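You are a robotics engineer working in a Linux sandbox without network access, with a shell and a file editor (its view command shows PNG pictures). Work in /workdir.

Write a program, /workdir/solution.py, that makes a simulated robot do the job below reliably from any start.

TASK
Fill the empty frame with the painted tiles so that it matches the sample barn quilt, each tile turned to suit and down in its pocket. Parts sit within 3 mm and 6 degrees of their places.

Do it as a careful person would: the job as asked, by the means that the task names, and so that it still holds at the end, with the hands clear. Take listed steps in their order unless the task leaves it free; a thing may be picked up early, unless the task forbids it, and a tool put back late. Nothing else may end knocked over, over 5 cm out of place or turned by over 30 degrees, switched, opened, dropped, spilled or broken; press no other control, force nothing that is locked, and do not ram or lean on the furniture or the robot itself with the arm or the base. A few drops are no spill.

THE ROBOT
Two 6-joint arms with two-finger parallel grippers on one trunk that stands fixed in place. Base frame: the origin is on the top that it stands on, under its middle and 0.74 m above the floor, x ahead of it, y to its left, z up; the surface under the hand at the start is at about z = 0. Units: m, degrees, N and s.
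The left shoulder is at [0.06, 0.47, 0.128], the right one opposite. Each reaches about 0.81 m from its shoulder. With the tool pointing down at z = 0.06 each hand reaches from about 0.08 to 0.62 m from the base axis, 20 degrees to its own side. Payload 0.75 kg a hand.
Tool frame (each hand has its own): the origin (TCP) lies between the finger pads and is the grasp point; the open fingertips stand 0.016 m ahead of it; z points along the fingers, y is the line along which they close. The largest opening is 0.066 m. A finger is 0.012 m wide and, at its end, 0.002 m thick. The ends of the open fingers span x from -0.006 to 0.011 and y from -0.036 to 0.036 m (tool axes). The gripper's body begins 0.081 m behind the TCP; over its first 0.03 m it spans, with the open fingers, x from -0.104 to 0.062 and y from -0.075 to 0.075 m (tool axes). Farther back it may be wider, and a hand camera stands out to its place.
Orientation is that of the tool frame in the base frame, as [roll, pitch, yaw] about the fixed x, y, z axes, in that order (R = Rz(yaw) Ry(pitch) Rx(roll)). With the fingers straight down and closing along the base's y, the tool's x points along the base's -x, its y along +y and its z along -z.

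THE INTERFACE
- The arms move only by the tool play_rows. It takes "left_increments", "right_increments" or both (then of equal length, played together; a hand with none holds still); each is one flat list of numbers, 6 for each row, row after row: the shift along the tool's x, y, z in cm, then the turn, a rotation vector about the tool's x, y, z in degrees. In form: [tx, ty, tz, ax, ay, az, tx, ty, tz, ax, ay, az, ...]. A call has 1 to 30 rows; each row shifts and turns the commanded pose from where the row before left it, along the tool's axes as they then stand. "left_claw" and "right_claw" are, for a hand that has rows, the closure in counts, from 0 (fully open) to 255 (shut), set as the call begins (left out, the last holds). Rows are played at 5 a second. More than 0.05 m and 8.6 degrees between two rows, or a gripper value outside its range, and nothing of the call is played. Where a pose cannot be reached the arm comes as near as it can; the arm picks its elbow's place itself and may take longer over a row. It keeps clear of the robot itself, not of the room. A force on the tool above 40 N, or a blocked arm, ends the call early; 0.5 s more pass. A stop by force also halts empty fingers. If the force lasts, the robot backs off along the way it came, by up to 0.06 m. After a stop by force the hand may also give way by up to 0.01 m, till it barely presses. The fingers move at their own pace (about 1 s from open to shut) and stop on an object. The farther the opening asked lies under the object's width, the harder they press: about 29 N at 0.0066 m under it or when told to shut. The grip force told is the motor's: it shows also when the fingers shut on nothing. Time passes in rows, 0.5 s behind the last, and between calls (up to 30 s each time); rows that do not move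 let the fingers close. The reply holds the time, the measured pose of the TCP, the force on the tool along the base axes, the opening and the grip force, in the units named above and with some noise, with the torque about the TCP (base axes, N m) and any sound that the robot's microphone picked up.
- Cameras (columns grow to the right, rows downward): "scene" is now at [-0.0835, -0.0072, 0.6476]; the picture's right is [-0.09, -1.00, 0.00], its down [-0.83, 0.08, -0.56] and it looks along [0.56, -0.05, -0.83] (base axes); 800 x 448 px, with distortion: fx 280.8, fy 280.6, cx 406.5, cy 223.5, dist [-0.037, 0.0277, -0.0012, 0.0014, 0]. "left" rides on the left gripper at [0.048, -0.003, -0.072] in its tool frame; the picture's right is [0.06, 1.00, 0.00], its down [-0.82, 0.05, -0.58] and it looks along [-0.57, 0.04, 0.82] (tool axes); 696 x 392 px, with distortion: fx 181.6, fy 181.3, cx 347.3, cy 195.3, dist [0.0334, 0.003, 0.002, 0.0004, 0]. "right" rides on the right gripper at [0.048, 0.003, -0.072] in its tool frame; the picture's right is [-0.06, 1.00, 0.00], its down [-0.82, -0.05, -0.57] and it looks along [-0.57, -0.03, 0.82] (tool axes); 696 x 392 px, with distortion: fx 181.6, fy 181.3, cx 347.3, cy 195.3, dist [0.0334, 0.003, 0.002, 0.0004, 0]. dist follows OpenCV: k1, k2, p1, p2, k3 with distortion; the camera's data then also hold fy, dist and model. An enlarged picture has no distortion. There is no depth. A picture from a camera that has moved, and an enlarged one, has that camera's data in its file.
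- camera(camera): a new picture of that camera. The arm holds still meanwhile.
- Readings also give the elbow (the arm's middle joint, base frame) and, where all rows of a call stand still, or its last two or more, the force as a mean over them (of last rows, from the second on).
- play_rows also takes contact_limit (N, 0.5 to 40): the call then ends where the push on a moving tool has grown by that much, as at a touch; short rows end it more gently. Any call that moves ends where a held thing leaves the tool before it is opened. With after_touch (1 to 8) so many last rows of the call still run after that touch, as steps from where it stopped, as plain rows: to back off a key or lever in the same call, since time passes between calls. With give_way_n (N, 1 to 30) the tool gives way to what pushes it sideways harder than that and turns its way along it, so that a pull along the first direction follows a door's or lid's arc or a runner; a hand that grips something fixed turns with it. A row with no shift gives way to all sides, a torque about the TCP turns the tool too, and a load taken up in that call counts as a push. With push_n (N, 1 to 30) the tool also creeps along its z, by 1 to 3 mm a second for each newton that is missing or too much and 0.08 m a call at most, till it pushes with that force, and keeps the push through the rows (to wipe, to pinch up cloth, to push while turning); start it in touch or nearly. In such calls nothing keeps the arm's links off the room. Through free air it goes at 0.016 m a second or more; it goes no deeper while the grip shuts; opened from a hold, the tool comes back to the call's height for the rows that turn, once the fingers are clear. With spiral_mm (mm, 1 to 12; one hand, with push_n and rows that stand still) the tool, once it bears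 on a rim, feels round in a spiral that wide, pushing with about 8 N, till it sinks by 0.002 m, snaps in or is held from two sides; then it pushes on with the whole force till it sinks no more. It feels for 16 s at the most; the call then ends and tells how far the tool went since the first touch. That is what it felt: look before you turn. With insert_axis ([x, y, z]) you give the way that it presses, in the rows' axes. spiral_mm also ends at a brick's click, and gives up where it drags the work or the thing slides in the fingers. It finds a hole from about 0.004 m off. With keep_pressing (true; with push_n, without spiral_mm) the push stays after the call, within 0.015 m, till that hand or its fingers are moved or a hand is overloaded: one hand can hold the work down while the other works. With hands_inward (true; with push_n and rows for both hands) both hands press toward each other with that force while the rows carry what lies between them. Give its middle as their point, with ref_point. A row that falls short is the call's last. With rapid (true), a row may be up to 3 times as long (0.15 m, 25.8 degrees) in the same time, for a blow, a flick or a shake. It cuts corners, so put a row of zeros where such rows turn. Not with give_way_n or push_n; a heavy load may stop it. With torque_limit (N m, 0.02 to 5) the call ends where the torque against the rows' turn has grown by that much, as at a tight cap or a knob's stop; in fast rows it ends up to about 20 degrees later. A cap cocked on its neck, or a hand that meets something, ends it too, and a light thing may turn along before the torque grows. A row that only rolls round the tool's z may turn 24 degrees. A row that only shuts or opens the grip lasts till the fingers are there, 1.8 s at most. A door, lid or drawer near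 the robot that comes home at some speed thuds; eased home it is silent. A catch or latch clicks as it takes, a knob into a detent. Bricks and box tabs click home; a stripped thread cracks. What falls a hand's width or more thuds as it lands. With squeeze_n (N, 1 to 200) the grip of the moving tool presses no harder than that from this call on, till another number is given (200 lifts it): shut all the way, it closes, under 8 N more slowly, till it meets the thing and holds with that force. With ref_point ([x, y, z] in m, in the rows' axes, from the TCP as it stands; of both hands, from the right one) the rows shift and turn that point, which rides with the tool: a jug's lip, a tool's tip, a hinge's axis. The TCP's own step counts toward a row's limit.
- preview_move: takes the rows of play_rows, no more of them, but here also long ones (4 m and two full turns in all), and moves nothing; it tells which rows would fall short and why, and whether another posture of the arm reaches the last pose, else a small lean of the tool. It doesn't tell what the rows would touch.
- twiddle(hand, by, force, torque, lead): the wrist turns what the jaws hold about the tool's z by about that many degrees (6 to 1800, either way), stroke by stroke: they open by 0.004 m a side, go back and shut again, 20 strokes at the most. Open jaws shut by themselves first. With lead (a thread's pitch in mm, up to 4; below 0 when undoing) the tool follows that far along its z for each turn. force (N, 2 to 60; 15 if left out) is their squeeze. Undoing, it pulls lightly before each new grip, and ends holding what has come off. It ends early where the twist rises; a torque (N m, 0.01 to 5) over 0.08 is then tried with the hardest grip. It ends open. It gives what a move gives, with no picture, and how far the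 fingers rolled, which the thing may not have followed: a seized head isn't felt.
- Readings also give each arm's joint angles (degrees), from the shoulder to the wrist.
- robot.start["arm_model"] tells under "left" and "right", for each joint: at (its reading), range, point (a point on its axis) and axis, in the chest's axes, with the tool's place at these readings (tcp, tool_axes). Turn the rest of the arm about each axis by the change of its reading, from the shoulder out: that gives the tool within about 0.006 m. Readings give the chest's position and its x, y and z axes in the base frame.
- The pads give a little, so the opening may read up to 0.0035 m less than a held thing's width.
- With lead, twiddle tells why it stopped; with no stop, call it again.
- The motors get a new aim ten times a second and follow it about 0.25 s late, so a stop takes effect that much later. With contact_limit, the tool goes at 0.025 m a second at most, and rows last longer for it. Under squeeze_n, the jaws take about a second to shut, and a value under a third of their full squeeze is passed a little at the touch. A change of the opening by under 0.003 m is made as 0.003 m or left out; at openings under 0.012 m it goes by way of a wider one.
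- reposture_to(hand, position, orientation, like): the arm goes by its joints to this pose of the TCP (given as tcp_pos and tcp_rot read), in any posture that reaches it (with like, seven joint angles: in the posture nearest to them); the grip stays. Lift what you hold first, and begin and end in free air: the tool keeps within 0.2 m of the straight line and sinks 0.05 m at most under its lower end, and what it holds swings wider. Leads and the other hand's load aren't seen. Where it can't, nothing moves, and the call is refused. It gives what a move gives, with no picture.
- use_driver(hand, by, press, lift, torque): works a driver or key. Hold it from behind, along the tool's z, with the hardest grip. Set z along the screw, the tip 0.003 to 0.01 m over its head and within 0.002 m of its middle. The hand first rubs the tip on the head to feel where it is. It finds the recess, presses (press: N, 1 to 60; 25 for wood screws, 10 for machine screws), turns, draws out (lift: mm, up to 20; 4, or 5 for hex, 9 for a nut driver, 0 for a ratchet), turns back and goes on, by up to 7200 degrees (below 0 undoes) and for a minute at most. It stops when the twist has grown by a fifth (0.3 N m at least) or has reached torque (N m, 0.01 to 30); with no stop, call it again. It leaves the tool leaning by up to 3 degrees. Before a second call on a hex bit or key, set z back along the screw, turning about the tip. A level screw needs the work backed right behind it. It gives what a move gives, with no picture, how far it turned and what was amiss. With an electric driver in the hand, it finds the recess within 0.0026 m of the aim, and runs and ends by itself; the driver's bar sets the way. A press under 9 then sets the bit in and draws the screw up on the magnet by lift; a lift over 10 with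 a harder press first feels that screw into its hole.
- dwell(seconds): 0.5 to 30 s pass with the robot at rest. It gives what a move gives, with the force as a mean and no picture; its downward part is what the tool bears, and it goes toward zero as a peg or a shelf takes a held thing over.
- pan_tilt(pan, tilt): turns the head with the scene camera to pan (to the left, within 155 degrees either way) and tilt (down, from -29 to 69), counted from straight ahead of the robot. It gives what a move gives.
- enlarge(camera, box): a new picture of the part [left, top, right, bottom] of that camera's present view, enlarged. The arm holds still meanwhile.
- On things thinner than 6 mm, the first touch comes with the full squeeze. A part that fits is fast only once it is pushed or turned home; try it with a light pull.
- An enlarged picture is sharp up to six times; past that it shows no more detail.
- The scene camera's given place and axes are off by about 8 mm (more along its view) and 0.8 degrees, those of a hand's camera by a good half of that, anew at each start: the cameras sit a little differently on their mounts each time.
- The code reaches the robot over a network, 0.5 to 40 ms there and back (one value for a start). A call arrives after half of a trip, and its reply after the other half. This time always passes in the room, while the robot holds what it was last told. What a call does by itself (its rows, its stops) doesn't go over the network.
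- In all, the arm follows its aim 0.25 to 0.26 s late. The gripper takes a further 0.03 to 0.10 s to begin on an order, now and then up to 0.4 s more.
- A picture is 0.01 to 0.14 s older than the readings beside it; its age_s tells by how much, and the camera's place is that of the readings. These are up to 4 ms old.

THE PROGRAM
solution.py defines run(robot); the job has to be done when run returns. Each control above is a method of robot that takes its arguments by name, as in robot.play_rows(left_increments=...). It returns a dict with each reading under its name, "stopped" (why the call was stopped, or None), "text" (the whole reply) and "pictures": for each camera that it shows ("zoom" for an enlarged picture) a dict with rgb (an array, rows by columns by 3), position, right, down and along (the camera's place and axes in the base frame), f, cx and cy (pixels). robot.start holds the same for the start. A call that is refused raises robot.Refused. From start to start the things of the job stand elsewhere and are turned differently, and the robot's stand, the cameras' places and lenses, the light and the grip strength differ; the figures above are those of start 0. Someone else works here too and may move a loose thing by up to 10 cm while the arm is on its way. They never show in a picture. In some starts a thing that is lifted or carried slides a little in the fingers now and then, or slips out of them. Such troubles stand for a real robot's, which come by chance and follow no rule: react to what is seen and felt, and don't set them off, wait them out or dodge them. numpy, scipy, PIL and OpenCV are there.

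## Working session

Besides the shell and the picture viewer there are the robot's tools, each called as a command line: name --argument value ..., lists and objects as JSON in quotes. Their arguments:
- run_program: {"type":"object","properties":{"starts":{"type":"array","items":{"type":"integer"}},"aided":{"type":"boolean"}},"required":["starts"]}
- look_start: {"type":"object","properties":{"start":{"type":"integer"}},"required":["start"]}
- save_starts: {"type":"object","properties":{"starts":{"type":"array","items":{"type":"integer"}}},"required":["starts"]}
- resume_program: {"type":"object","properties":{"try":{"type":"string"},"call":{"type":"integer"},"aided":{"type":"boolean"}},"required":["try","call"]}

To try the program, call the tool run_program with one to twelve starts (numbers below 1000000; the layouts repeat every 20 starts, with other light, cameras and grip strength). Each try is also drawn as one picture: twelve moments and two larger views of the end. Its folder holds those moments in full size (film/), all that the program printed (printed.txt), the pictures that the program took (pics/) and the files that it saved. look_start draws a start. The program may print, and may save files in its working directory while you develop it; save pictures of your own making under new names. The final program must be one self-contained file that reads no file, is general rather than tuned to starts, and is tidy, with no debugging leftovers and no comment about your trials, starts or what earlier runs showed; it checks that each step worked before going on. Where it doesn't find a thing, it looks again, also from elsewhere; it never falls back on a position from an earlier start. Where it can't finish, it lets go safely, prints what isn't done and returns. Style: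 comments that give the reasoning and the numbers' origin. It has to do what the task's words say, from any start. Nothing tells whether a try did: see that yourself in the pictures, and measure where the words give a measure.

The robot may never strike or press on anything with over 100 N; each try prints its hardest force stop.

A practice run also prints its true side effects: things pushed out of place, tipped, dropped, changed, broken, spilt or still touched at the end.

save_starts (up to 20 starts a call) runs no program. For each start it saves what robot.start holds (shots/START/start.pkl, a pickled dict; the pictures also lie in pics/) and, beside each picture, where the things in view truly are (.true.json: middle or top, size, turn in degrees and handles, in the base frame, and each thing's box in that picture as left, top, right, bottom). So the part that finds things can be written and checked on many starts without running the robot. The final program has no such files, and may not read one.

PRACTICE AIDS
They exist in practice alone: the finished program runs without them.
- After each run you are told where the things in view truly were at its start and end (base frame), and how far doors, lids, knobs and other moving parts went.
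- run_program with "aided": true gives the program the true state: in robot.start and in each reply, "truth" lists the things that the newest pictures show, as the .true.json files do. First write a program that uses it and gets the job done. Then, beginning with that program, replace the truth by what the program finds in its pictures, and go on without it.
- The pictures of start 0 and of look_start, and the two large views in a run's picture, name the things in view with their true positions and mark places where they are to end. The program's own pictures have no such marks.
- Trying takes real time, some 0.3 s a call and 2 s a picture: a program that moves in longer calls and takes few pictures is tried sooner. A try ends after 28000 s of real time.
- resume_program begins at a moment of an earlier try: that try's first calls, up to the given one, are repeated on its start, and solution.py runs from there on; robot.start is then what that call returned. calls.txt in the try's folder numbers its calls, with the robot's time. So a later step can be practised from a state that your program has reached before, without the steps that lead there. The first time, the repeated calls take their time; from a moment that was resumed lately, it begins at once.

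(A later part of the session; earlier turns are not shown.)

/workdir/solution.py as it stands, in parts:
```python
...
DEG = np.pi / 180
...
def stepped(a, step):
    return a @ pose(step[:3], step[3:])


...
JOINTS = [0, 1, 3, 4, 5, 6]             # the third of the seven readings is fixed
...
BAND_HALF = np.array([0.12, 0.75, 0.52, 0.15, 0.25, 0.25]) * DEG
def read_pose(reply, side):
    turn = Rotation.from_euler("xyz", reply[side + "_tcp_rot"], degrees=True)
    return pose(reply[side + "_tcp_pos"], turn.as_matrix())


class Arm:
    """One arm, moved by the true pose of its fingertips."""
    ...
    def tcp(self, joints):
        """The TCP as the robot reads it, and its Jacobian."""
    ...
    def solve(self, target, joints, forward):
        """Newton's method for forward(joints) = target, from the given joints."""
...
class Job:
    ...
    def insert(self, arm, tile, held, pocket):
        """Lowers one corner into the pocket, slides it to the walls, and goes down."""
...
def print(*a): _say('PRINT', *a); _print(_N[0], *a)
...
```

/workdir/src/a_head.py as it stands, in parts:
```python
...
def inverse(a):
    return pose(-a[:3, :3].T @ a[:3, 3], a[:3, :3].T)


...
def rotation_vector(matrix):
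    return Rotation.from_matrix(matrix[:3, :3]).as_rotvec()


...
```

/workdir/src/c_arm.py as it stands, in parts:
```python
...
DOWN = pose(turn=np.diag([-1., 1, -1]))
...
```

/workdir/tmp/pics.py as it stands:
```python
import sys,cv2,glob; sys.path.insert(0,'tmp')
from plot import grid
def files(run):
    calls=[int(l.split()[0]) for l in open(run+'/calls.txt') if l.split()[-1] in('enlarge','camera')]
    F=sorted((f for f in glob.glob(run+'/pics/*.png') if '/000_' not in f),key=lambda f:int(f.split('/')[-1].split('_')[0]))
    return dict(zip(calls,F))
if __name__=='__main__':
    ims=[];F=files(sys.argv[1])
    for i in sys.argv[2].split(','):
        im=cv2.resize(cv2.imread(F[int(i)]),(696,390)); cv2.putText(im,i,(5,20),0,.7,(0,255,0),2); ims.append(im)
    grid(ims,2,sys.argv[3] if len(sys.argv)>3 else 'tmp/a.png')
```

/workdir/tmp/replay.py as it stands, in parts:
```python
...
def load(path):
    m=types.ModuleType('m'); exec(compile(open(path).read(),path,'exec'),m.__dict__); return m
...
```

run_program --starts '[3,0,10,16]'

```text
start 3: the program ran to its end; ended at 286 s after 135 calls; force stops 0; side effects: none; picture: runs/009_start3/film.png
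truly, at the start (base frame, m): pink and yellow tile middle [0.443, 0.206, 0.018], turned -78.0 degrees; pink and yellow tile middle [0.498, -0.006, 0.018], turned 15.0 degrees; pink and yellow tile middle [0.468, -0.194, 0.018], turned 167.0 degrees; pink and yellow tile middle [0.377, 0.183, 0.018], turned 172.0 degrees; teal and cream tile middle [0.353, 0.341, 0.015], turned 36.0 degrees; teal and cream tile middle [0.27, 0.169, 0.018], turned -162.0 degrees; teal and cream tile middle [0.196, -0.299, 0.018], turned -51.0 degrees; teal and cream tile middle [0.37, -0.307, 0.018], turned 13.0 degrees; blue and cream tile middle [0.375, -0.231, 0.018], turned -96.0 degrees; blue and cream tile middle [0.177, 0.173, 0.014], turned 99.0 degrees; blue and cream tile middle [0.5, -0.462, 0.018], turned 152.0 degrees; blue and cream tile middle [0.31, 0.065, 0.018], turned 96.0 degrees; red and cream tile middle [0.426, 0.333, 0.016], turned -118.0 degrees; red and cream tile middle [0.309, -0.218, 0.018], turned 135.0 degrees; red and cream tile middle [0.516, -0.274, 0.017], turned 157.0 degrees; red and cream tile middle [0.511, -0.358, 0.018], turned 42.0 degrees
truly, at the end (base frame, m): pink and yellow tile middle [0.443, 0.206, 0.018], turned -78.0 degrees; pink and yellow tile middle [0.498, -0.006, 0.018], turned 15.0 degrees; pink and yellow tile middle [0.468, -0.194, 0.018], turned 167.0 degrees; pink and yellow tile middle [0.377, 0.183, 0.018], turned 172.0 degrees; teal and cream tile middle [0.353, 0.341, 0.015], turned 36.0 degrees; teal and cream tile middle [0.27, 0.169, 0.018], turned -162.0 degrees; teal and cream tile middle [0.196, -0.299, 0.018], turned -51.0 degrees; teal and cream tile middle [0.37, -0.307, 0.018], turned 13.0 degrees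; blue and cream tile middle [0.384, -0.054, 0.024], turned -90.0 degrees; blue and cream tile middle [0.177, 0.173, 0.014], turned 99.0 degrees; blue and cream tile middle [0.5, -0.462, 0.018], turned 152.0 degrees; blue and cream tile middle [0.31, 0.065, 0.018], turned 96.0 degrees; red and cream tile middle [0.426, 0.333, 0.016], turned -118.0 degrees; red and cream tile middle [0.309, -0.218, 0.018], turned 135.0 degrees; red and cream tile middle [0.384, -0.01, 0.024], turned 180.0 degrees; red and cream tile middle [0.511, -0.358, 0.018], turned 42.0 degrees
71 Looking again: the tile does not lie flat in its pocket
89 Looking again: the tile does not lie flat in its pocket
111 Looking again: the tile does not lie flat in its pocket
131 Looking again: the tile does not lie flat in its pocket
135 Not done: pockets (row, column) [(0, 1), (0, 2), (0, 3), (1, 0), (1, 1), (1, 2), (1, 3), (2, 0), (2, 1), (2, 2), (2, 3), (3, 0), (3, 1), (3, 2), (3, 3)].
calls 135 real 696 cpu 31

start 0: the program ran to its end; ended at 332 s after 148 calls; force stops 0; side effects: none; picture: runs/009_start0/film.png
truly, at the start (base frame, m): pink and yellow tile middle [0.281, 0.244, 0.018], turned -145.0 degrees; pink and yellow tile middle [0.524, 0.286, 0.015], turned 60.0 degrees; pink and yellow tile middle [0.493, -0.071, 0.018], turned 133.0 degrees; pink and yellow tile middle [0.22, 0.109, 0.018], turned 107.0 degrees; teal and cream tile middle [0.367, 0.231, 0.018], turned -87.0 degrees; teal and cream tile middle [0.412, 0.072, 0.018], turned -69.0 degrees; teal and cream tile middle [0.213, -0.309, 0.018], turned 128.0 degrees; teal and cream tile middle [0.363, -0.338, 0.018], turned -42.0 degrees; blue and cream tile middle [0.519, -0.325, 0.016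], turned 172.0 degrees; blue and cream tile middle [0.502, 0.095, 0.018], turned -73.0 degrees; blue and cream tile middle [0.326, -0.215, 0.018], turned -95.0 degrees; blue and cream tile middle [0.295, 0.127, 0.018], turned -24.0 degrees; red and cream tile middle [0.45, 0.331, 0.017], turned -163.0 degrees; red and cream tile middle [0.479, -0.425, 0.018], turned -176.0 degrees; red and cream tile middle [0.181, -0.225, 0.015], turned -119.0 degrees; red and cream tile middle [0.454, -0.144, 0.018], turned 0.0 degrees
truly, at the end (base frame, m): pink and yellow tile middle [0.281, 0.244, 0.018], turned -145.0 degrees; pink and yellow tile middle [0.524, 0.286, 0.015], turned 60.0 degrees; pink and yellow tile middle [0.493, -0.071, 0.018], turned 133.0 degrees; pink and yellow tile middle [0.22, 0.109, 0.018], turned 107.0 degrees; teal and cream tile middle [0.367, 0.231, 0.018], turned -87.0 degrees; teal and cream tile middle [0.412, 0.072, 0.018], turned -69.0 degrees; teal and cream tile middle [0.213, -0.309, 0.018], turned 128.0 degrees; teal and cream tile middle [0.384, -0.098, 0.024], turned 0.0 degrees; blue and cream tile middle [0.384, -0.054, 0.024], turned -90.0 degrees; blue and cream tile middle [0.502, 0.095, 0.018], turned -73.0 degrees; blue and cream tile middle [0.326, -0.215, 0.018], turned -95.0 degrees; blue and cream tile middle [0.295, 0.127, 0.018], turned -24.0 degrees; red and cream tile middle [0.384, -0.009, 0.027], turned 180.0 degrees; red and cream tile middle [0.479, -0.425, 0.018], turned -176.0 degrees; red and cream tile middle [0.181, -0.225, 0.015], turned -119.0 degrees; red and cream tile middle [0.454, -0.144, 0.018], turned 0.0 degrees
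52 Looking again: the tile does not sit in the fingers
94 Looking again: the red tile is not where it was
106 Looking again: the fingers did not close on the tile's sides
143 Looking again: the tile does not lie flat in its pocket
148 Not done: pockets (row, column) [(0, 0), (0, 3), (1, 0), (1, 1), (1, 2), (1, 3), (2, 0), (2, 1), (2, 2), (2, 3), (3, 0), (3, 1), (3, 2), (3, 3)].
calls 148 real 819 cpu 37

start 10: the program ran to its end; ended at 280 s after 120 calls; force stops 0; side effects: none; picture: runs/009_start10/film.png
truly, at the start (base frame, m): pink and yellow tile middle [0.286, 0.28, 0.018], turned 71.0 degrees; pink and yellow tile middle [0.318, 0.397, 0.018], turned 80.0 degrees; pink and yellow tile middle [0.267, -0.357, 0.018], turned -59.0 degrees; pink and yellow tile middle [0.473, 0.285, 0.018], turned 62.0 degrees; teal and cream tile middle [0.461, -0.076, 0.018], turned -128.0 degrees; teal and cream tile middle [0.395, 0.301, 0.018], turned -177.0 degrees; teal and cream tile middle [0.478, -0.347, 0.018], turned 116.0 degrees; teal and cream tile middle [0.178, -0.228, 0.015], turned -122.0 degrees; blue and cream tile middle [0.479, 0.066, 0.018], turned -85.0 degrees; blue and cream tile middle [0.246, 0.358, 0.018], turned -3.0 degrees; blue and cream tile middle [0.471, -0.166, 0.018], turned 168.0 degrees; blue and cream tile middle [0.447, 0.42, 0.018], turned -171.0 degrees; red and cream tile middle [0.272, 0.166, 0.018], turned -174.0 degrees; red and cream tile middle [0.366, -0.328, 0.018], turned -124.0 degrees; red and cream tile middle [0.387, -0.118, 0.018], turned -162.0 degrees; red and cream tile middle [0.391, -0.218, 0.018], turned 102.0 degrees
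truly, at the end (base frame, m): pink and yellow tile middle [0.286, 0.28, 0.018], turned 71.0 degrees; pink and yellow tile middle [0.318, 0.397, 0.018], turned 80.0 degrees; pink and yellow tile middle [0.267, -0.357, 0.018], turned -59.0 degrees; pink and yellow tile middle [0.473, 0.285, 0.018], turned 62.0 degrees; teal and cream tile middle [0.461, -0.076, 0.018], turned -128.0 degrees; teal and cream tile middle [0.339, 0.091, 0.024], turned 90.0 degrees; teal and cream tile middle [0.478, -0.347, 0.018], turned 116.0 degrees; teal and cream tile middle [0.178, -0.228, 0.015], turned -122.0 degrees; blue and cream tile middle [0.479, 0.066, 0.018], turned -85.0 degrees; blue and cream tile middle [0.246, 0.358, 0.018], turned -3.0 degrees; blue and cream tile middle [0.471, -0.166, 0.018], turned 168.0 degrees; blue and cream tile middle [0.447, 0.42, 0.018], turned -171.0 degrees; red and cream tile middle [0.384, 0.092, 0.024], turned 180.0 degrees; red and cream tile middle [0.366, -0.328, 0.018], turned -124.0 degrees; red and cream tile middle [0.387, -0.118, 0.018], turned -162.0 degrees; red and cream tile middle [0.383, -0.041, 0.024], turned 90.0 degrees
50 Looking again: the tile does not lie flat in its pocket
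67 Looking again: the tile does not lie flat in its pocket
74 Looking again: the red tile is not where it was
115 Looking again: the blue tile is not where it was
120 Not done: pockets (row, column) [(0, 0), (0, 1), (0, 2), (1, 1), (1, 2), (1, 3), (2, 0), (2, 1), (2, 2), (2, 3), (3, 0), (3, 1), (3, 2), (3, 3)].
calls 120 real 642 cpu 33

start 16: the program ran to its end; ended at 366 s after 167 calls; force stops 0; side effects: none; picture: runs/009_start16/film.png
truly, at the start (base frame, m): pink and yellow tile middle [0.408, 0.387, 0.015], turned -138.0 degrees; pink and yellow tile middle [0.358, 0.2, 0.018], turned -98.0 degrees; pink and yellow tile middle [0.477, -0.029, 0.018], turned -5.0 degrees; pink and yellow tile middle [0.52, 0.201, 0.016], turned -123.0 degrees; teal and cream tile middle [0.179, 0.177, 0.015], turned -9.0 degrees; teal and cream tile middle [0.483, 0.36, 0.018], turned 67.0 degrees; teal and cream tile middle [0.355, -0.328, 0.018], turned 60.0 degrees; teal and cream tile middle [0.186, -0.279, 0.016], turned -171.0 degrees; blue and cream tile middle [0.492, -0.438, 0.015], turned -147.0 degrees; blue and cream tile middle [0.178, 0.265, 0.015], turned -140.0 degrees; blue and cream tile middle [0.337, -0.422, 0.018], turned 48.0 degrees; blue and cream tile middle [0.341, 0.28, 0.018], turned -176.0 degrees; red and cream tile middle [0.432, 0.201, 0.018], turned 113.0 degrees; red and cream tile middle [0.419, -0.437, 0.015], turned -161.0 degrees; red and cream tile middle [0.467, -0.258, 0.018], turned -101.0 degrees; red and cream tile middle [0.261, -0.358, 0.018], turned 178.0 degrees
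truly, at the end (base frame, m): pink and yellow tile middle [0.408, 0.388, 0.015], turned -138.0 degrees; pink and yellow tile middle [0.358, 0.2, 0.018], turned -98.0 degrees; pink and yellow tile middle [0.477, -0.029, 0.018], turned -5.0 degrees; pink and yellow tile middle [0.52, 0.201, 0.016], turned -123.0 degrees; teal and cream tile middle [0.179, 0.177, 0.015], turned -9.0 degrees; teal and cream tile middle [0.483, 0.36, 0.018], turned 67.0 degrees; teal and cream tile middle [0.355, -0.328, 0.018], turned 60.0 degrees; teal and cream tile middle [0.384, -0.047, 0.024], turned 0.0 degrees; blue and cream tile middle [0.384, -0.004, 0.024], turned -90.0 degrees; blue and cream tile middle [0.177, 0.265, 0.015], turned -140.0 degrees; blue and cream tile middle [0.337, -0.422, 0.018], turned 48.0 degrees; blue and cream tile middle [0.341, 0.28, 0.018], turned -176.0 degrees; red and cream tile middle [0.383, 0.041, 0.024], turned -180.0 degrees; red and cream tile middle [0.419, -0.437, 0.015], turned -161.0 degrees; red and cream tile middle [0.467, -0.258, 0.018], turned -101.0 degrees; red and cream tile middle [0.384, -0.092, 0.027], turned 90.0 degrees
58 Looking again: the blue tile is not where it was
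81 Looking again: the tile does not lie flat in its pocket
101 Looking again: the tile does not lie flat in its pocket
162 Looking again: the tile does not lie flat in its pocket
167 Not done: pockets (row, column) [(0, 3), (1, 0), (1, 1), (1, 2), (1, 3), (2, 0), (2, 1), (2, 2), (2, 3), (3, 0), (3, 1), (3, 2), (3, 3)].
calls 167 real 908 cpu 35
```

```bash
cd /workdir; awk '$1<=92' runs/009_start3/trace.txt | cut -c1-250
```

```text
1   move l [270. 420. 240.] err [-2.  -1.5  0.8 -1.  -0.3 -0.3] lag [ 0.29 -0.39  0.2  -0.77  0.43  0.36] F [3.7, -1.4, 0.7] gap 65.9 
2   move r [ 270. -420.  240.] err [-3.3 -1.3  0.9  1.  -0.6  0.2] lag [ 0.88  0.17 -0.19 -0.7   0.53  0.86] F [5.2, 1.3, 3.2] gap 65.9 
7   move l [300. 300. 160.] err [ 0.6  0.6 -1.3 -0.4  0.1  0.2] lag [ 0.56  0.48 -0.81 -0.54  0.15  0.57] F [-4.7, 3.1, -1.9] gap 65.9 
8 fingers True [ 46.77  -2.96 -92.89]
9   move l [308. -10. 150.] err [-0.1  1.3 -0.5  0.2 -0.2 -0.1] lag [ 0.07  0.85 -1.35  0.12  0.59  0.35] F [-5.5, 13.2, -4.5] gap 65.9 
10   frame l 0.87 308 [-6.3  0.5  3.6  0.5  1.1  2. ]
11   move l [328.  10. 100.] err [ 0.4  0.2 -2.1  0.5  0.1 -0.3] lag [-0.12 -1.56  1.05  0.31 -0.82 -0.07] F [6.2, -9.2, 0.2] gap 65.9 
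12   frame l 0.85 302 [-4.2 -3.5  0.1 -0.1 -0.1 -0.3]
13   move l [367.  -3.  80.] err [ 1.4  1.3 -2.   0.4  0.  -0. ] lag [ 0.24  0.14 -0.33  0.03  0.04 -0.12] F [-7.1, 11.7, -2.5] gap 65.9 
14   frame l 0.79 214 [-0.7 -0.2 -0.4  0.3 -0.1  0.1]
16   move l [278. -40.  70.] err [-1.  -0.1 -2.7  0.6 -0.1 -0.4] lag [-0.08 -0.05  0.99  0.45 -0.72 -0.13] F [0.7, -0.8, 3.5] gap 65.9 
17   frame l 0.62 150 [-0.9 -0.3 -0.9  0.2  1.1 -0.3]
18   move l [288.   0.  60.] err [ 1.4  2.6 -4.1  0.6 -0.2 -0.1] lag [ 0.07  0.28  0.47  0.39 -0.26 -0.12] F [1.3, -2.5, 3.6] gap 65.9 
19   frame l 0.83 153 [-0.2  0.   0.4 -0.3  0.  -0. ]
20   move l [270. 420. 240.] err [-1.4  0.4  3.2 -0.6 -1.  -0.1] lag [ 0.16 -0.13 -0.74 -0.39  0.53  0.19] F [1.7, -0.7, -2.3] gap 65.9 
20 cal [ 0.1  1.5  0.1  0.  -0.6  0.7] [ 1.21  0.78 -0.24 -1.67] [ 2.8  1.3  0.   0.3 -0.1  2.7] [ 1.34  1.14 -1.6 ] band [[-0.04, -0.42, -0.03, 0.1, -0.02, 0.09], [0.1, 0.71, 0.59, 0.19, 0.29, 0.22]]
21   move r [ 300. -300.  160.] err [-0.8 -1.   0.1  0.4  0.1 -0. ] lag [ 0.47  0.79 -0.84 -0.54 -0.12  0.67] F [-4.6, -3.0, -1.3] gap 65.9 
22 fingers True [ 43.24   4.01 -86.71]
23   move r [ 308. -130.  150.] err [ 0.4 -0.6  1.7 -0.2 -0.1 -0. ] lag [ 0.11  0.46 -0.21  0.05 -0.17  0.21] F [-4.9, -5.7, -2.1] gap 65.9 
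24   frame r 0.88 298 [-16.   -6.4   1.9   0.7   3.   -0.5]
25   move r [ 328. -150.  100.] err [ 0.4 -0.1  1.6  0.3  0.   0.3] lag [ 0.07 -0.92  0.62 -0.17 -0.41  0.31] F [6.3, 5.7, -0.3] gap 65.9 
26   frame r 0.87 318 [-1.8  1.6  0.4 -0.1 -0.4 -0.1]
27   move r [ 378. -120.   80.] err [-0.  -0.3  0.5  0.   0.1 -0.1] lag [ 0.18  0.46 -0.45 -0.26  0.1  -0.27] F [-6.4, -6.2, -1.0] gap 65.9 
28   frame r 0.84 233 [-1.7 -0.9 -1.4 -0.3 -0.2 -0. ]
30   move r [ 278. -100.   70.] err [-0.5  0.3 -0.2  0.1 -0.   0.2] lag [ 0.08  0.46  0.45  0.08 -0.16 -0.08] F [2.0, 1.1, 3.0] gap 65.9 
31   frame r 0.9 211 [ 0.1 -0.7 -0.3 -0.1 -0.  -0. ]
32   move r [ 288. -140.   60.] err [-0.   0.3  0.6  0.1 -0.1  0.1] lag [ 0.03  0.53  0.47 -0.15 -0.14 -0.04] F [1.6, 1.0, 2.9] gap 65.9 
33   frame r 0.81 160 [ 0.4  0.4  0.3  0.  -0.1 -0. ]
34   move r [ 270. -420.  240.] err [-2.4  1.9 -0.9  0.9 -0.5 -0. ] lag [ 0.01 -0.12 -1.34 -0.7   0.9  -0.03] F [0.3, 0.6, -3.5] gap 65.9 
34 cal [ 6.2  7.9 -1.7  0.1  0.1  0.7] [ 0.19 -0.23 -2.66 -0.72] [ 3.   0.1  0.4  0.1 -0.3  0.5] [ 0.    0.21 -0.1 ] band [[-0.03, -0.24, -0.03, -0.05, 0.08, 0.15], [0.11, 0.76, 0.5, 0.13, 0.22, 0.2]]
36 survey 0 16 [('t', 208, -294, 23, 1), ('p', 480, -189, 25, 1), ('p', 391, 188, 23, 1), ('t', 381, -302, 26, 1), ('r', 440, 341, 21, 17), ('b', 389, -227, 22, 1), ('p', 511, -1, 24, 1), ('b', 323, 70, 23, 1), ('t', 367, 348, 20, 12), ('r', 532, -27
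36 PICK right red [ 532. -270.   23.] tilt 20 1 -10
37   move r [ 530. -270.   75.] err [ 0.4 -1.  -1.   0.5  0.4 -0.2] lag [ 0.21  0.21 -0.28 -0.71  0.04  0.1 ] F [-12.8, -4.2, -2.6] gap 56.0 
38     tile 0.98 65 [ 0.5  0.  -0.4  0.1 -0.3  1.9] z 22.5
39   move r [ 533. -269.   32.] err [ 0.1  1.4 -2.2  0.3  0.7 -0.4] lag [ 0.16 -0.26  1.31 -0.74 -0.74 -0.44] F [1.6, -0.5, 3.0] gap 56.0 
40     tile 0.79 52 [-0.1  0.   0.1 -0.   0.1 -0.1] z 22.6
41   move r [ 528. -269.   17.] err [-1.3  1.  -1.1  0.2  0.9  0. ] lag [ 0.18 -2.16  1.65 -0.77 -1.27 -0.31] F [14.1, 3.7, -1.9] gap 56.0 
42   move r [ 528. -269.   17.] err [-1.2  0.8  2.2  0.4 -0.1  0.3] lag [ 0.17 -1.7   0.84 -0.73 -0.43  0.15] F [14.6, 3.9, -1.0] gap 56.0 T
43   claw 0 38.7 32.8 [ 526.2 -268.    19.4]
43 INSERT (0, 0) yaw 90
45   move r [394.  -4.  60.] err [-2.9  0.   1.  -0.1 -0.   0.4] lag [-0.09  0.27  0.63  0.06 -0.37 -0.09] F [-2.1, -2.4, 0.6] gap 38.7 
46     tile 0.81 44 [ 0.1  0.4 -0.1  1.  -1.4 -0.1] z 65.0
46   held [-1.1 -0.1 -4.2] change [-0.4 -0.1  0.1  1.4 -1.  -0.1] feet [32.2 30.7 31.9 33.4]
46   frame r 0.91 105 [-0.1 -0.1 -0.4 -0.  -0.1  0. ]
47   move r [394.  -5.  43.] err [ 0.3  0.8 -0.7 -0.1 -0.1 -0.1] lag [-0.14 -0.07  1.28  0.14 -0.54 -0.38] F [1.1, 1.3, 2.7] gap 38.7 
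48   move r [394.  -5.  41.] err [-1.1 -0.9  2.4 -0.   0.1  0. ] lag [-0.14 -1.63  0.8   0.03 -0.66 -0.28] F [7.6, 10.1, -0.9] gap 38.7 
49   move r [394.  -5.  42.] err [ 0.4  0.3  1.9  0.2 -0.2 -0. ] lag [-0.12  0.3  -0.18 -0.36  0.04  0.16] F [-8.8, -9.7, -1.1] gap 38.7 
50   move r [395.  -4.  31.] err [-0.3  1.4 -1.8 -0.1 -0.1  0.1] lag [-0.14 -1.15  0.85 -0.01 -0.37 -0.1 ] F [-3.0, -3.9, -2.5] gap 38.7 T
51     tile 0.9 37 [-0.  -0.2  0.3  0.2 -0.6 -0.2] z 33.6
51   held [-1.  -0.  -4.5] change [ 0.1  0.1 -0.3  0.6 -0.2  0.1] feet [ 0.9 -1.3  0.4  2.5]
52   claw 43 42.9 0.0 [394.6  -2.5  31. ]
53   move r [395.  -3.  56.] err [ 2.4  2.2  6.7  0.4 -0.5 -0.1] lag [ 0.16 -1.87  1.48 -0.21 -0.84 -0.02] F [-2.9, -3.5, -3.0] gap 42.9 
54     tile 0.96 52 [ 0.2  0.5 -1.6  0.   0.  -0.6] z 31.4
54 PICK right blue [ 389. -227.   22.] tilt 1 0 0
55   move r [ 389. -227.   75.] err [-0.2 -4.9  4.7  0.7 -0.4  0.1] lag [ 0.57 -0.47  0.21 -0.69 -0.22  0.62] F [7.0, 5.8, -0.2] gap 55.8 
56     tile 0.73 48 [-0.  -1.3  1.4  3.2  1.  -0.1] z 23.5
56     tile 0.86 57 [-3.1  1.3  2.5  1.   1.6  0.1] z 24.5
57   move r [ 386. -226.   35.] err [-1.9 -1.6 -0.7  0.5  0.1  0.1] lag [ 0.41  0.6   0.27 -0.37  0.07  0.37] F [0.6, 0.6, 2.3] gap 55.8 
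58     tile 0.7 46 [ 0.1  0.5 -0.6  0.8 -1.1 -0.3] z 24.0
59   move r [ 386. -225.   18.] err [-2.9  0.3 -1.5 -0.   0.3  0.5] lag [ 0.08  0.57  0.33 -0.7  -0.31  0.51] F [1.7, 0.9, 3.2] gap 55.8 
60   move r [ 386. -225.   18.] err [ 0.2 -0.1 -0.8 -0.   0.2  0. ] lag [-0.03  0.35 -0.1  -0.73 -0.3   0.52] F [-6.5, -3.3, 0.1] gap 55.8 T
61   claw 0 38.7 33.4 [ 386.8 -225.7   17.2]
61 INSERT (0, 1) yaw 90
62   move r [394. -48.  57.] err [ 0.2  1.2 -1.3  0.3 -0.1  0.4] lag [ 0.18  0.46  0.39 -0.15  0.05  0.39] F [1.7, 1.9, 2.6] gap 38.7 
63     tile 0.81 44 [ 0.3  0.4  1.  -1.3  0.  -0.2] z 63.8
63   held [-0.6 -0.2 -7.7] change [-0.5 -0.2 -1.  -0.   1.3  0.3] feet [30.5 32.6 31.3 29.1]
63   frame r 0.91 116 [ 0.7  0.5 -0.1  0.2 -0.1 -0. ]
64   move r [394. -48.  39.] err [ 0.3 -1.  -1.8  0.1  0.1 -0.3] lag [ 0.    0.53 -0.05 -0.22  0.28  0.09] F [0.8, 0.3, 2.1] gap 38.7 
65   move r [394. -48.  36.] err [ 1.1 -1.2 -0.6 -0.2 -0.1 -0.1] lag [ 0.3   0.43 -0.52 -0.41  0.11  0.04] F [-5.0, -5.3, 0.7] gap 38.7 
66   move r [394. -48.  35.] err [ 0.6 -0.4 -1.2 -0.2 -0.   0.2] lag [ 0.23  0.18  0.33  0.01 -0.17  0.3 ] F [2.2, 2.1, 2.1] gap 38.7 
67   move r [395. -49.  27.] err [-0.9  1.7 -0.8  0.1  0.1 -0.2] lag [-0.05 -0.74 -0.06 -0.48  0.05 -0.07] F [5.3, 6.5, -0.7] gap 38.7 T
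68     tile 0.86 36 [-0.   0.  -0.   0.1 -0.4 -0.1] z 34.5
68   held [-0.6 -0.2 -7.7] change [-0.   0.   0.   0.4 -0.1  0.1] feet [ 1.7  3.6  1.4 -0.5]
69   claw 43 42.9 0.1 [394.5 -46.9  26.6]
70   move r [394. -47.  52.] err [ 0.9  0.4  0.9  0.1 -0.3 -0.1] lag [ 0.2  -1.52 -0.5  -0.42  0.25  0.23] F [1.8, 1.8, -3.6] gap 42.9 
71     tile 0.88 46 [ 0.5  0.2 -1.9  0.4 -0.2 -0.1] z 31.0
71 PRINT Looking again: the tile does not lie flat in its pocket
72   move r [ 270. -420.  240.] err [-3.3 -2.2  2.5  0.7 -1.4  0.1] lag [ 0.82  0.17 -1.2  -1.05  0.73  1.13] F [0.8, 0.1, -1.8] gap 42.9 
75 survey 1 15 [('t', 208, -294, 23, 1), ('p', 480, -189, 25, 1), ('b', 398, -48, 28, 1), ('p', 391, 188, 23, 1), ('r', 440, 341, 21, 17), ('t', 384, -303, 22, 1), ('p', 511, -1, 24, 1), ('t', 367, 348, 20, 12), ('b', 323, 70, 23, 1), ('t', 282, 174,
75 PICK right blue [398. -48.  28.] tilt 1 0 0
76   move r [398. -48.  75.] err [ 0.9 -0.6  0.6 -0.2 -0.2 -0.1] lag [ 0.21  0.45 -0.32 -0.3   0.04 -0.02] F [-7.8, -9.1, -0.8] gap 42.9 
77     tile 0.98 51 [-0.1 -0.8  2.8  1.2 -0.4  5.8] z 31.0
78   move r [395. -48.  41.] err [ 1.6  3.   4.6  0.2 -0.2  0.1] lag [ 0.15 -1.85  1.58 -0.05 -0.93  0.11] F [8.5, 10.5, -0.7] gap 42.9 
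79     tile 0.81 42 [-0.1  0.2  0.  -0.   0.5  0. ] z 31.0
80   move r [395. -48.  25.] err [-0.1  0.2 -0.3  0.2 -0.3 -0.2] lag [-0.13  0.74  0.06  0.01  0.34 -0.16] F [-2.7, -1.9, 7.7] gap 42.6 
81   claw 0 38.7 32.5 [394.3 -47.5  24.8]
81 INSERT (0, 1) yaw 90
82   move r [394. -47.  58.] err [ 0.1  0.5 -4.2 -0.4  0.3  0.2] lag [-0.12  0.01  0.72  0.03 -0.34  0.18] F [1.7, 2.7, 3.6] gap 38.7 
83     tile 0.84 46 [ 0.3  0.6  0.1 -0.4  0.4  0.1] z 59.8
83   held [-0.4 -0.2 -6.4] change [-0.6 -0.2 -0.1 -0.4  0.4 -0. ] feet [26.3 28.9 27.4 24.8]
83   frame r 0.92 116 [ 0.3  0.2 -0.2  0.1 -0.1  0. ]
84   move r [394. -48.  40.] err [-0.4  0.5 -0.3  0.3  0.   0.2] lag [-0.03  0.32  0.3  -0.19  0.08  0.43] F [1.3, 0.4, 3.0] gap 38.7 
85   move r [395. -49.  29.] err [-0.5  1.2 -1.  -0.4  0.1 -0.1] lag [-0.18 -1.21  0.76 -0.07 -0.54 -0.11] F [-4.2, -4.8, -2.4] gap 38.7 T
86     tile 0.88 38 [ 0.   0.   0.1 -0.6 -0.1  0. ] z 34.0
86   held [-0.4 -0.3 -6.5] change [-0.1 -0.  -0.1  0.1  0.6 -0. ] feet [ 0.6  2.8  1.4 -0.7]
87   claw 43 42.9 0.0 [395.4 -46.5  27.4]
88   move r [395. -47.  52.] err [ 0.7 -0.1  2.   0.1 -0.3  0. ] lag [ 0.13 -1.46 -0.35 -0.34  0.26  0.28] F [0.2, 0.8, -4.3] gap 42.9 
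89     tile 0.88 46 [ 0.7  0.9 -1.8  0.2 -0.1 -0. ] z 31.2
89 PRINT Looking again: the tile does not lie flat in its pocket
90   move r [ 270. -420.  240.] err [-2.9 -2.7  2.9  0.8 -1.2 -0.1] lag [ 1.04 -0.01 -0.81 -1.11  0.54  1.24] F [2.2, 0.4, -1.5] gap 42.9 
```

```bash
cd /workdir; cat > tmp/lag.py <<'EOF'
import sys,pickle; sys.path.insert(0,'tmp')
from replay import *
from scipy.optimize import least_squares
m=load('solution.py'); globals().update({k:v for k,v in m.__dict__.items() if k not in('print','run','__name__')})
def data(run,side):
    S,L=pickle.load(open(run+'/log.pkl','rb'))
    class R: start=S
    a=Arm(R,side); cmd=read_pose(S,side); D=[]; prev=a.home; 
    for i,(n,k,r) in enumerate(L):
        if n=='play_rows' and side+'_increments' in k:
            for row in np.reshape(k[side+'_increments'],(-1,6)): cmd=stepped(cmd,np.r_[row[:3]/100,row[3:]*DEG])
            q=a.solve(read_pose(r,side),np.radians(r[side+'_joint angles'])[JOINTS],a.read_tips)
            aim=a.solve(cmd,q,a.read_tips); J=a.tcp(q)[1]
            D.append((i+1,q,aim-q,J,J.T@np.r_[r[side+'_contact_force'],r[side+'_torque']],cmd))
    return S,a,D
if __name__=='__main__':
  for run in sys.argv[1:]:
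    for side in('left','right'):
        S,a,D=data(run,side)
        if len(D)<20: continue
        p0=read_pose(S,side)[:3,3]
        def res(x):
            o=[]
            for i,q,lag,J,tau,cmd in D:
                tw=np.r_[x[:3]+np.cross(x[3:6],cmd[:3,3]-p0),x[3:6]]
                o.append(lag+np.linalg.solve(J,tw)+tau*x[6:12])
            return np.ravel(o)/DEG
        o=least_squares(res,np.zeros(12),loss='soft_l1',f_scale=.1,x_scale='jac')
        print(run,side,len(D),S[side+'_tcp_rot'],'G',o.x[:3]*1000,o.x[3:6]/DEG,'K',(1/o.x[6:]).round(),'res',np.abs(o.fun.reshape(-1,6)).mean(0))
EOF
python tmp/lag.py runs/009*
```

```text
runs/009_start0 left 57 [179.4, -0.6, 179.7] G [1.05 0.31 1.51] [-0.25 -0.29  0.03] K [  616.   484.   448.    62. -6446.    32.] res [0.17 0.55 0.36 0.21 0.27 0.23]
runs/009_start0 right 35 [-179.2, -0.5, -179.8] G [0.23 0.66 4.02] [ 0.62 -0.43  0.14] K [  250.  2586.   365.   101. -1624.  -100.] res [0.12 0.57 0.36 0.19 0.24 0.23]
runs/009_start10 left 43 [179.4, -0.5, 179.7] G [ 0.67 -0.15  1.57] [-0.36 -0.18  0.06] K [ 479.  222.  298.  280. 1233.   51.] res [0.1  0.4  0.32 0.19 0.23 0.16]
runs/009_start10 right 26 [-179.2, -0.6, -179.9] G [ 0.54 -0.25  5.15] [ 0.74 -0.29  0.04] K [ -414.   567.   318.    83. -1258.    47.] res [0.12 0.5  0.28 0.18 0.21 0.23]
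runs/009_start16 left 22 [179.5, -0.7, 179.9] G [-0.44 -0.13  2.63] [-0.21 -0.55  0.16] K [ 8801.   537.   524.  -841. -1414.    31.] res [0.15 0.59 0.3  0.21 0.26 0.18]
runs/009_start16 right 81 [-179.3, -0.6, -179.8] G [-0.62 -0.67  4.76] [ 0.71 -0.47 -0.05] K [ 249.  650.  367.  231. 1423.  148.] res [0.12 0.6  0.39 0.21 0.28 0.21]
runs/009_start3 right 71 [-179.3, -0.6, -179.8] G [ 0.05 -0.22  2.81] [ 0.6  -0.23  0.09] K [  411.   466.   343.   100. -2612.   -73.] res [0.14 0.62 0.39 0.17 0.31 0.19]
```

```bash
cd /workdir; cat > tmp/lag.py <<'EOF'
import sys,pickle; sys.path.insert(0,'tmp')
from replay import *
from scipy.optimize import least_squares
m=load('solution.py'); globals().update({k:v for k,v in m.__dict__.items() if k not in('print','run','__name__')})
def data(run,side):
    S,L=pickle.load(open(run+'/log.pkl','rb'))
    free={int(l.split()[0]) for l in open(run+'/trace.txt') if ' move ' in l and not l.strip().endswith('T')}
    class R: start=S
    a=Arm(R,side); cmd=read_pose(S,side); D=[]; aim=a.home; runs=np.zeros(6); q=a.home
    for i,(n,k,r) in enumerate(L):
        if n=='play_rows' and side+'_increments' in k:
            for row in np.reshape(k[side+'_increments'],(-1,6)):
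                cmd=stepped(cmd,np.r_[row[:3]/100,row[3:]*DEG]); new=a.solve(cmd,aim,a.read_tips); ch=new-aim; aim=new
                ch=np.where(abs(ch)<1e-4,0,ch); runs=np.where(runs*ch>=0,runs,0)+ch
                if row.any(): lastch=ch
            q0=q;q=a.solve(read_pose(r,side),np.radians(r[side+'_joint angles'])[JOINTS],a.read_tips)
            J=a.tcp(q)[1]
            if i+1 in free: D.append((i+1,q,aim-q,J,runs.copy(),cmd,lastch,r[side+'_finger_gap']))
    return S,a,D
if __name__=='__main__':
  for run in sys.argv[1:]:
    for side in('left','right'):
        S,a,D=data(run,side)
        if len(D)<20: continue
        p0=read_pose(S,side)[:3,3]
        OK=np.array([abs(d[4])>2.5*BAND_HALF+.2*DEG for d in D])
        def res(x):
            o=[]
            for i,q,lag,J,rn,cmd,ch,gap in D:
                tw=np.r_[x[:3]+np.cross(x[3:6],cmd[:3,3]-p0),x[3:6]]
                o.append(lag+np.linalg.solve(J,tw)-x[6:12]-x[12:18]*np.sign(rn)-x[18:24]*J[2]-x[24:30]*np.sign(rn)*abs(J[2]))
            return np.r_[(np.array(o)*OK).ravel()/DEG,x[18:30]]
        o=least_squares(res,np.zeros(30),loss='soft_l1',f_scale=.1,x_scale='jac')
        e=o.fun[:-12].reshape(-1,6)
        print(run[5:],side,len(D),S[side+'_tcp_rot'],'G',o.x[:3]*1000,o.x[3:6]/DEG,'\n  mid',o.x[6:12]/DEG,'half',o.x[12:18]/DEG,'grav',o.x[19:23]/DEG,'gf',o.x[25:29]/DEG,'\n  rms',np.sqrt((e**2).sum(0)/OK.sum(0)),OK.sum(0))
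EOF
python tmp/lag.py runs/009*
```

```text
009_start0 left 38 [179.4, -0.6, 179.7] G [-86.4  -70.68   8.36] [ -0.87  -0.52 -16.06] 
  mid [16.12  0.4  -1.26  0.15  0.36  0.03] half [ 0.07 -0.2  -0.28  0.18  0.16  0.3 ] grav [ 3.26 -1.91  2.23  2.88] gf [1.98 2.06 0.3  0.18] 
  rms [0.24 0.15 0.38 0.12 0.27 0.23] [21 30 26 22 34 25]
009_start0 right 24 [-179.2, -0.5, -179.8] G [-2.18  2.03  7.85] [ 1.04 -0.83  0.49] 
  mid [ 0.3   0.52  0.25  0.16 -0.16 -0.08] half [ 0.14 -0.21  0.77  0.11  0.24  0.09] grav [ 3.6   2.33  0.91 -0.62] gf [ 2.15 -1.06  1.59  1.06] 
  rms [0.13 0.13 0.15 0.15 0.16 0.23] [16 20 22 14 24 20]
009_start10 left 32 [179.4, -0.5, 179.7] G [-12.86 -10.37   2.8 ] [-0.53 -0.6  -2.58] 
  mid [ 2.54  0.59  0.73 -0.29 -0.36 -0.04] half [ 0.12  0.18 -0.25  0.01  0.18  0.16] grav [ 3.09  2.87  7.53 -3.62] gf [1.28 1.98 4.12 0.79] 
  rms [0.15 0.16 0.18 0.12 0.17 0.18] [24 27 30 22 32 23]
009_start16 right 54 [-179.3, -0.6, -179.8] G [ 13.77 -12.19   9.9 ] [ 1.07 -0.81 -2.31] 
  mid [-2.35  0.11 -0.95 -0.01  0.14 -0.06] half [ 0.13  0.13 -0.44  0.09  0.14  0.13] grav [ 2.49 -1.68  2.06  5.44] gf [1.31 2.77 1.38 6.91] 
  rms [0.14 0.23 0.35 0.13 0.28 0.2 ] [34 37 44 34 52 35]
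009_start3 right 49 [-179.3, -0.6, -179.8] G [ 1.61 -1.54  7.49] [ 0.76 -0.71  0.06] 
  mid [-0.21  0.74 -3.09 -0.25  0.31 -0.16] half [ 0.06 -0.27  3.39  0.14  0.12  0.12] grav [ 3.46 -7.77  1.25  1.92] gf [  2.4  -10.16  -0.82   7.89] 
  rms [0.26 0.18 0.44 0.08 0.3  0.26] [24 38 37 27 45 29]
```

```bash
cd /workdir; cat > tmp/lag2.py <<'EOF'
import sys; sys.path.insert(0,'tmp')
from lag import *
run,side=sys.argv[1:3]
S,a,D=data(run,side); T0=read_pose(S,side); w=rotation_vector(DOWN@inverse(T0)); print(w/DEG,T0[:3,3])
for i,q,lag,J,rn,cmd,ch,gap in D[:int(sys.argv[3])]:
    tw=np.r_[np.array([0,0,0.006])+np.cross(w,cmd[:3,3]-T0[:3,3]),w]; l=lag+np.linalg.solve(J,tw)
    print('%3d'%i,' '.join('%4d'%x for x in q/DEG),'|',' '.join('%5.2f(%5.1f %5.2f)'%(x/DEG,r/DEG,c/DEG) for x,r,c in zip(l,rn,ch)))
EOF
python tmp/lag2.py runs/009_start3 right 40
```

```text
[ 0.7 -0.6 -0.2] [ 0.33 -0.12  0.25]
  2   12  -28  111    0   96   12 |  0.46(-38.8  0.00) -0.48(-46.2  0.00) -0.03( 49.9  0.00) -0.14(  0.4  0.00)  0.30(  2.8  0.00)  0.70(-38.8  0.00)
 21   34  -11  112    0   78   34 |  0.45( 22.9  0.00)  0.20( 17.1  0.00) -0.94( -2.3  0.00) -0.31( -0.8  0.00) -0.33(-18.0  0.00)  0.82( 23.0  0.00)
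 23   53   12   84    0   82   53 |  0.14( 41.5  0.00) -0.03( 41.0  0.00) -0.60(-29.4  0.00) -0.02( -0.3  0.00) -0.21(  4.0  0.00)  0.46( 41.6  0.00)
 25   43    5  105   15   59  -52 |  0.09(-10.6  0.00) -1.47( -8.2  0.00)  0.37( 21.2  0.00) -0.07( 15.5  0.00) -0.57(-22.7  0.00)  0.47(-106.4  0.00)
 27   47   23   82    2   75 -112 |  0.17(  4.1  0.00) -0.05( 18.8  0.00) -0.89(-24.2  0.00) -0.22(-13.2  0.00)  0.12( 15.7  0.00) -0.09(-166.9  0.00)
 30   53   12  102   15   61  107 |  0.10(  5.8  0.00) -0.02(  1.9  0.00)  0.05( 20.7  0.00)  0.00( 13.4  0.00) -0.26(-14.0  0.00)  0.16( -0.7  0.00)
 32   54   12  103    2   65   24 |  0.06(  7.3  0.00)  0.06(  2.7  0.00)  0.06(  2.5  0.00) -0.23(-13.0  0.00) -0.19( -3.1  0.00)  0.23(-83.3  0.00)
 34   10  -28  111    3   97   10 | -0.46(-43.8  0.00) -0.79(-41.8  0.00) -1.15( -5.5  0.00) -0.12(  0.4  0.00)  0.68( 33.0  0.00) -0.24(-13.8  0.00)
 37   16   43   50   16   99  -49 |  0.11( -4.4  0.00) -0.33( 72.6  0.00) -0.51(-61.8  0.00) -0.19( -1.2  0.00)  0.01( 17.5  0.00)  0.16(-74.1  0.00)
 39   16   46   54   16   93  -50 |  0.11(  0.4  0.00) -0.76( 74.7  0.00)  1.04(  5.3  0.00) -0.21( -0.6  0.00) -0.75( -7.0  0.00) -0.38(-75.7  0.00)
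 41   16   45   58   16   90  -51 |  0.13(  0.3  0.00) -2.72( -2.5  0.00)  1.47(  4.8  0.00) -0.25( -0.5  0.00) -1.31( -4.0  0.00) -0.30( -0.9  0.00)
 45   51   44   50    9   82  -38 | -0.13( 35.2  0.00) -0.03( 25.6  0.00) -0.30(  3.6  0.00)  0.01(  0.5  0.00) -0.09( -3.2  0.00)  0.12( -0.8  0.00)
 47   51   46   49    9   83  -38 | -0.18( -0.4  0.00) -0.34( 28.1  0.00)  0.28(  2.5  0.00)  0.10(  0.4  0.00) -0.23( -2.2  0.00) -0.16( -0.6  0.00)
 48   51   46   50    9   82  -39 | -0.18( -0.5  0.00) -2.00( -2.2  0.00) -0.01(  0.6  0.00) -0.01(  0.1  0.00) -0.43( -0.4  0.00) -0.07( -0.3  0.00)
 49   51   46   49    9   82  -39 | -0.16( -0.5  0.00) -0.00(  2.1  0.00) -1.12( -1.4  0.00) -0.40( -0.5  0.00)  0.34(  0.7  0.00)  0.38(  0.5  0.00)
 53   51   47   44    9   87  -38 |  0.12(  0.4  0.00) -2.17( -2.4  0.00)  0.53( -5.6  0.00) -0.25( -0.5  0.00) -0.55(  5.6  0.00)  0.19(  1.1  0.00)
 55   35   11  101    1   67  -48 |  0.56(-15.4  0.00) -1.04(-35.2  0.00) -0.03( 59.7  0.00) -0.45( -8.4  0.00) -0.32(-22.1  0.00)  0.71( -9.1  0.00)
 57   35   15  104    3   61  -49 |  0.43(  0.3  0.00)  0.06(  5.4  0.00) -0.02( 63.1  0.00) -0.11(  2.4  0.00) -0.00(-28.3  0.00)  0.45(-10.6  0.00)
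 59   36   16  106    3   57  -48 |  0.11(  0.4  0.00)  0.03(  1.3  0.00)  0.03( 65.0  0.00) -0.44( -0.6  0.00) -0.37(-32.7  0.00)  0.60(  1.1  0.00)
 62   49   38   61    6   80  -41 |  0.15( 14.1  0.00)  0.06( 28.8  0.00) -0.33(  3.0  0.00) -0.15(  4.0  0.00)  0.23( -3.1  0.00)  0.58( -0.5  0.00)
 64   49   38   65    7   75  -41 | -0.03( -0.7  0.00)  0.10(  2.6  0.00) -0.73(  3.7  0.00) -0.22(  4.8  0.00)  0.43( -4.6  0.00)  0.29( -1.4  0.00)
 65   49   38   65    7   75  -41 |  0.27(  0.4  0.00)  0.00(  0.2  0.00) -1.19( -0.7  0.00) -0.41( -0.6  0.00)  0.26( -4.7  0.00)  0.23( -0.1  0.00)
 66   49   39   65    7   75  -42 |  0.20(  0.1  0.00) -0.24(  0.2  0.00) -0.36(  0.8  0.00)  0.01(  0.5  0.00) -0.01( -5.1  0.00)  0.49( -0.1  0.00)
 70   49   37   63    7   77  -41 |  0.16(  0.3  0.00) -2.02( -3.5  0.00) -1.05( -3.5  0.00) -0.43( -0.6  0.00)  0.36(  3.8  0.00)  0.41(  0.9  0.00)
 72   10  -29  111    3   97   10 |  0.32(-38.6  0.00) -0.50(-65.9  0.00) -1.02( -0.9  0.00) -0.46( -5.5  0.00)  0.51( 20.8  0.00)  0.90( 53.5  0.00)
 76   51   39   55    1   86  -38 |  0.18( 41.1  0.00)  0.07( 69.3  0.00) -1.09(-56.3  0.00) -0.32( -1.4  0.00)  0.26(  7.7  0.00)  0.15(-49.1  0.00)
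 78   51   39   61    2   78  -38 |  0.12(  0.2  0.00) -2.29(  0.0  0.00)  0.93(  7.7  0.00) -0.08(  1.0  0.00) -0.77( -8.3  0.00)  0.30( -0.1  0.00)
 80   51   40   64    2   75  -38 | -0.16( -0.4  0.00)  0.34(  3.2  0.00) -0.67(  2.4  0.00) -0.02(  1.4  0.00)  0.54( -2.9  0.00)  0.03( -0.4  0.00)
 82   49   39   60    6   81  -40 | -0.16( -1.6  0.00) -0.40(  2.8  0.00)  0.00(  2.9  0.00)  0.03(  5.5  0.00) -0.17( -3.2  0.00)  0.37( -2.3  0.00)
 84   49   38   64    6   76  -41 | -0.07(  0.0  0.00) -0.09(  2.5  0.00) -0.39(  3.6  0.00) -0.19(  0.0  0.00)  0.24( -4.3  0.00)  0.63( -0.3  0.00)
 88   49   38   62    6   79  -40 |  0.10(  0.3  0.00) -1.95( -3.0  0.00) -0.92( -4.1  0.00) -0.34( -0.4  0.00)  0.38(  4.5  0.00)  0.46(  0.6  0.00)
 90    9  -29  111    3   97   10 |  0.54(-38.9  0.00) -0.67(-66.3  0.00) -0.63( -1.0  0.00) -0.51( -4.3  0.00)  0.32( 20.4  0.00)  1.01( 52.0  0.00)
 94   51   39   57    1   84  -38 |  0.03( 41.2  0.00) -0.19( 68.6  0.00) -1.17(-55.3  0.00) -0.33( -1.1  0.00)  0.84(  7.2  0.00)  0.02(-49.3  0.00)
 96   51   39   63    2   77  -38 |  0.12(  0.3  0.00) -0.03(  1.9  0.00) -0.33(  6.9  0.00) -0.07(  0.5  0.00)  0.29( -7.4  0.00)  0.23(  0.2  0.00)
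 98   51   40   64    2   75  -38 | -0.07( -0.4  0.00)  0.16(  3.1  0.00) -0.69(  1.2  0.00)  0.02(  0.9  0.00)  0.28( -2.0  0.00)  0.24( -0.3  0.00)
101   49   38   60    6   81  -40 | -0.14( -1.8  0.00)  0.13(  2.5  0.00) -0.59(  3.3  0.00) -0.02(  4.2  0.00)  0.27( -3.2  0.00)  0.43( -2.5  0.00)
103   49   39   63    6   77  -40 | -0.05(  0.3  0.00)  0.02(  2.4  0.00) -0.43(  2.9  0.00) -0.16( -0.6  0.00)  0.35( -3.9  0.00)  0.21( -0.2  0.00)
104   49   39   63    6   77  -41 | -0.26( -0.3  0.00) -1.94( -1.9  0.00) -0.02(  0.3  0.00)  0.03(  0.5  0.00)  0.05( -4.1  0.00)  0.34( -0.2  0.00)
105   49   39   63    6   77  -41 | -0.23( -0.1  0.00) -1.81( -0.0  0.00) -0.34(  0.2  0.00)  0.02(  0.6  0.00)  0.13( -0.1  0.00)  0.39( -0.0  0.00)
106   49   39   64    6   77  -41 | -0.19( -0.1  0.00) -0.01(  1.9  0.00) -1.24( -0.6  0.00) -0.14(  0.6  0.00)  0.20( -0.3  0.00)  0.33(  0.0  0.00)
```

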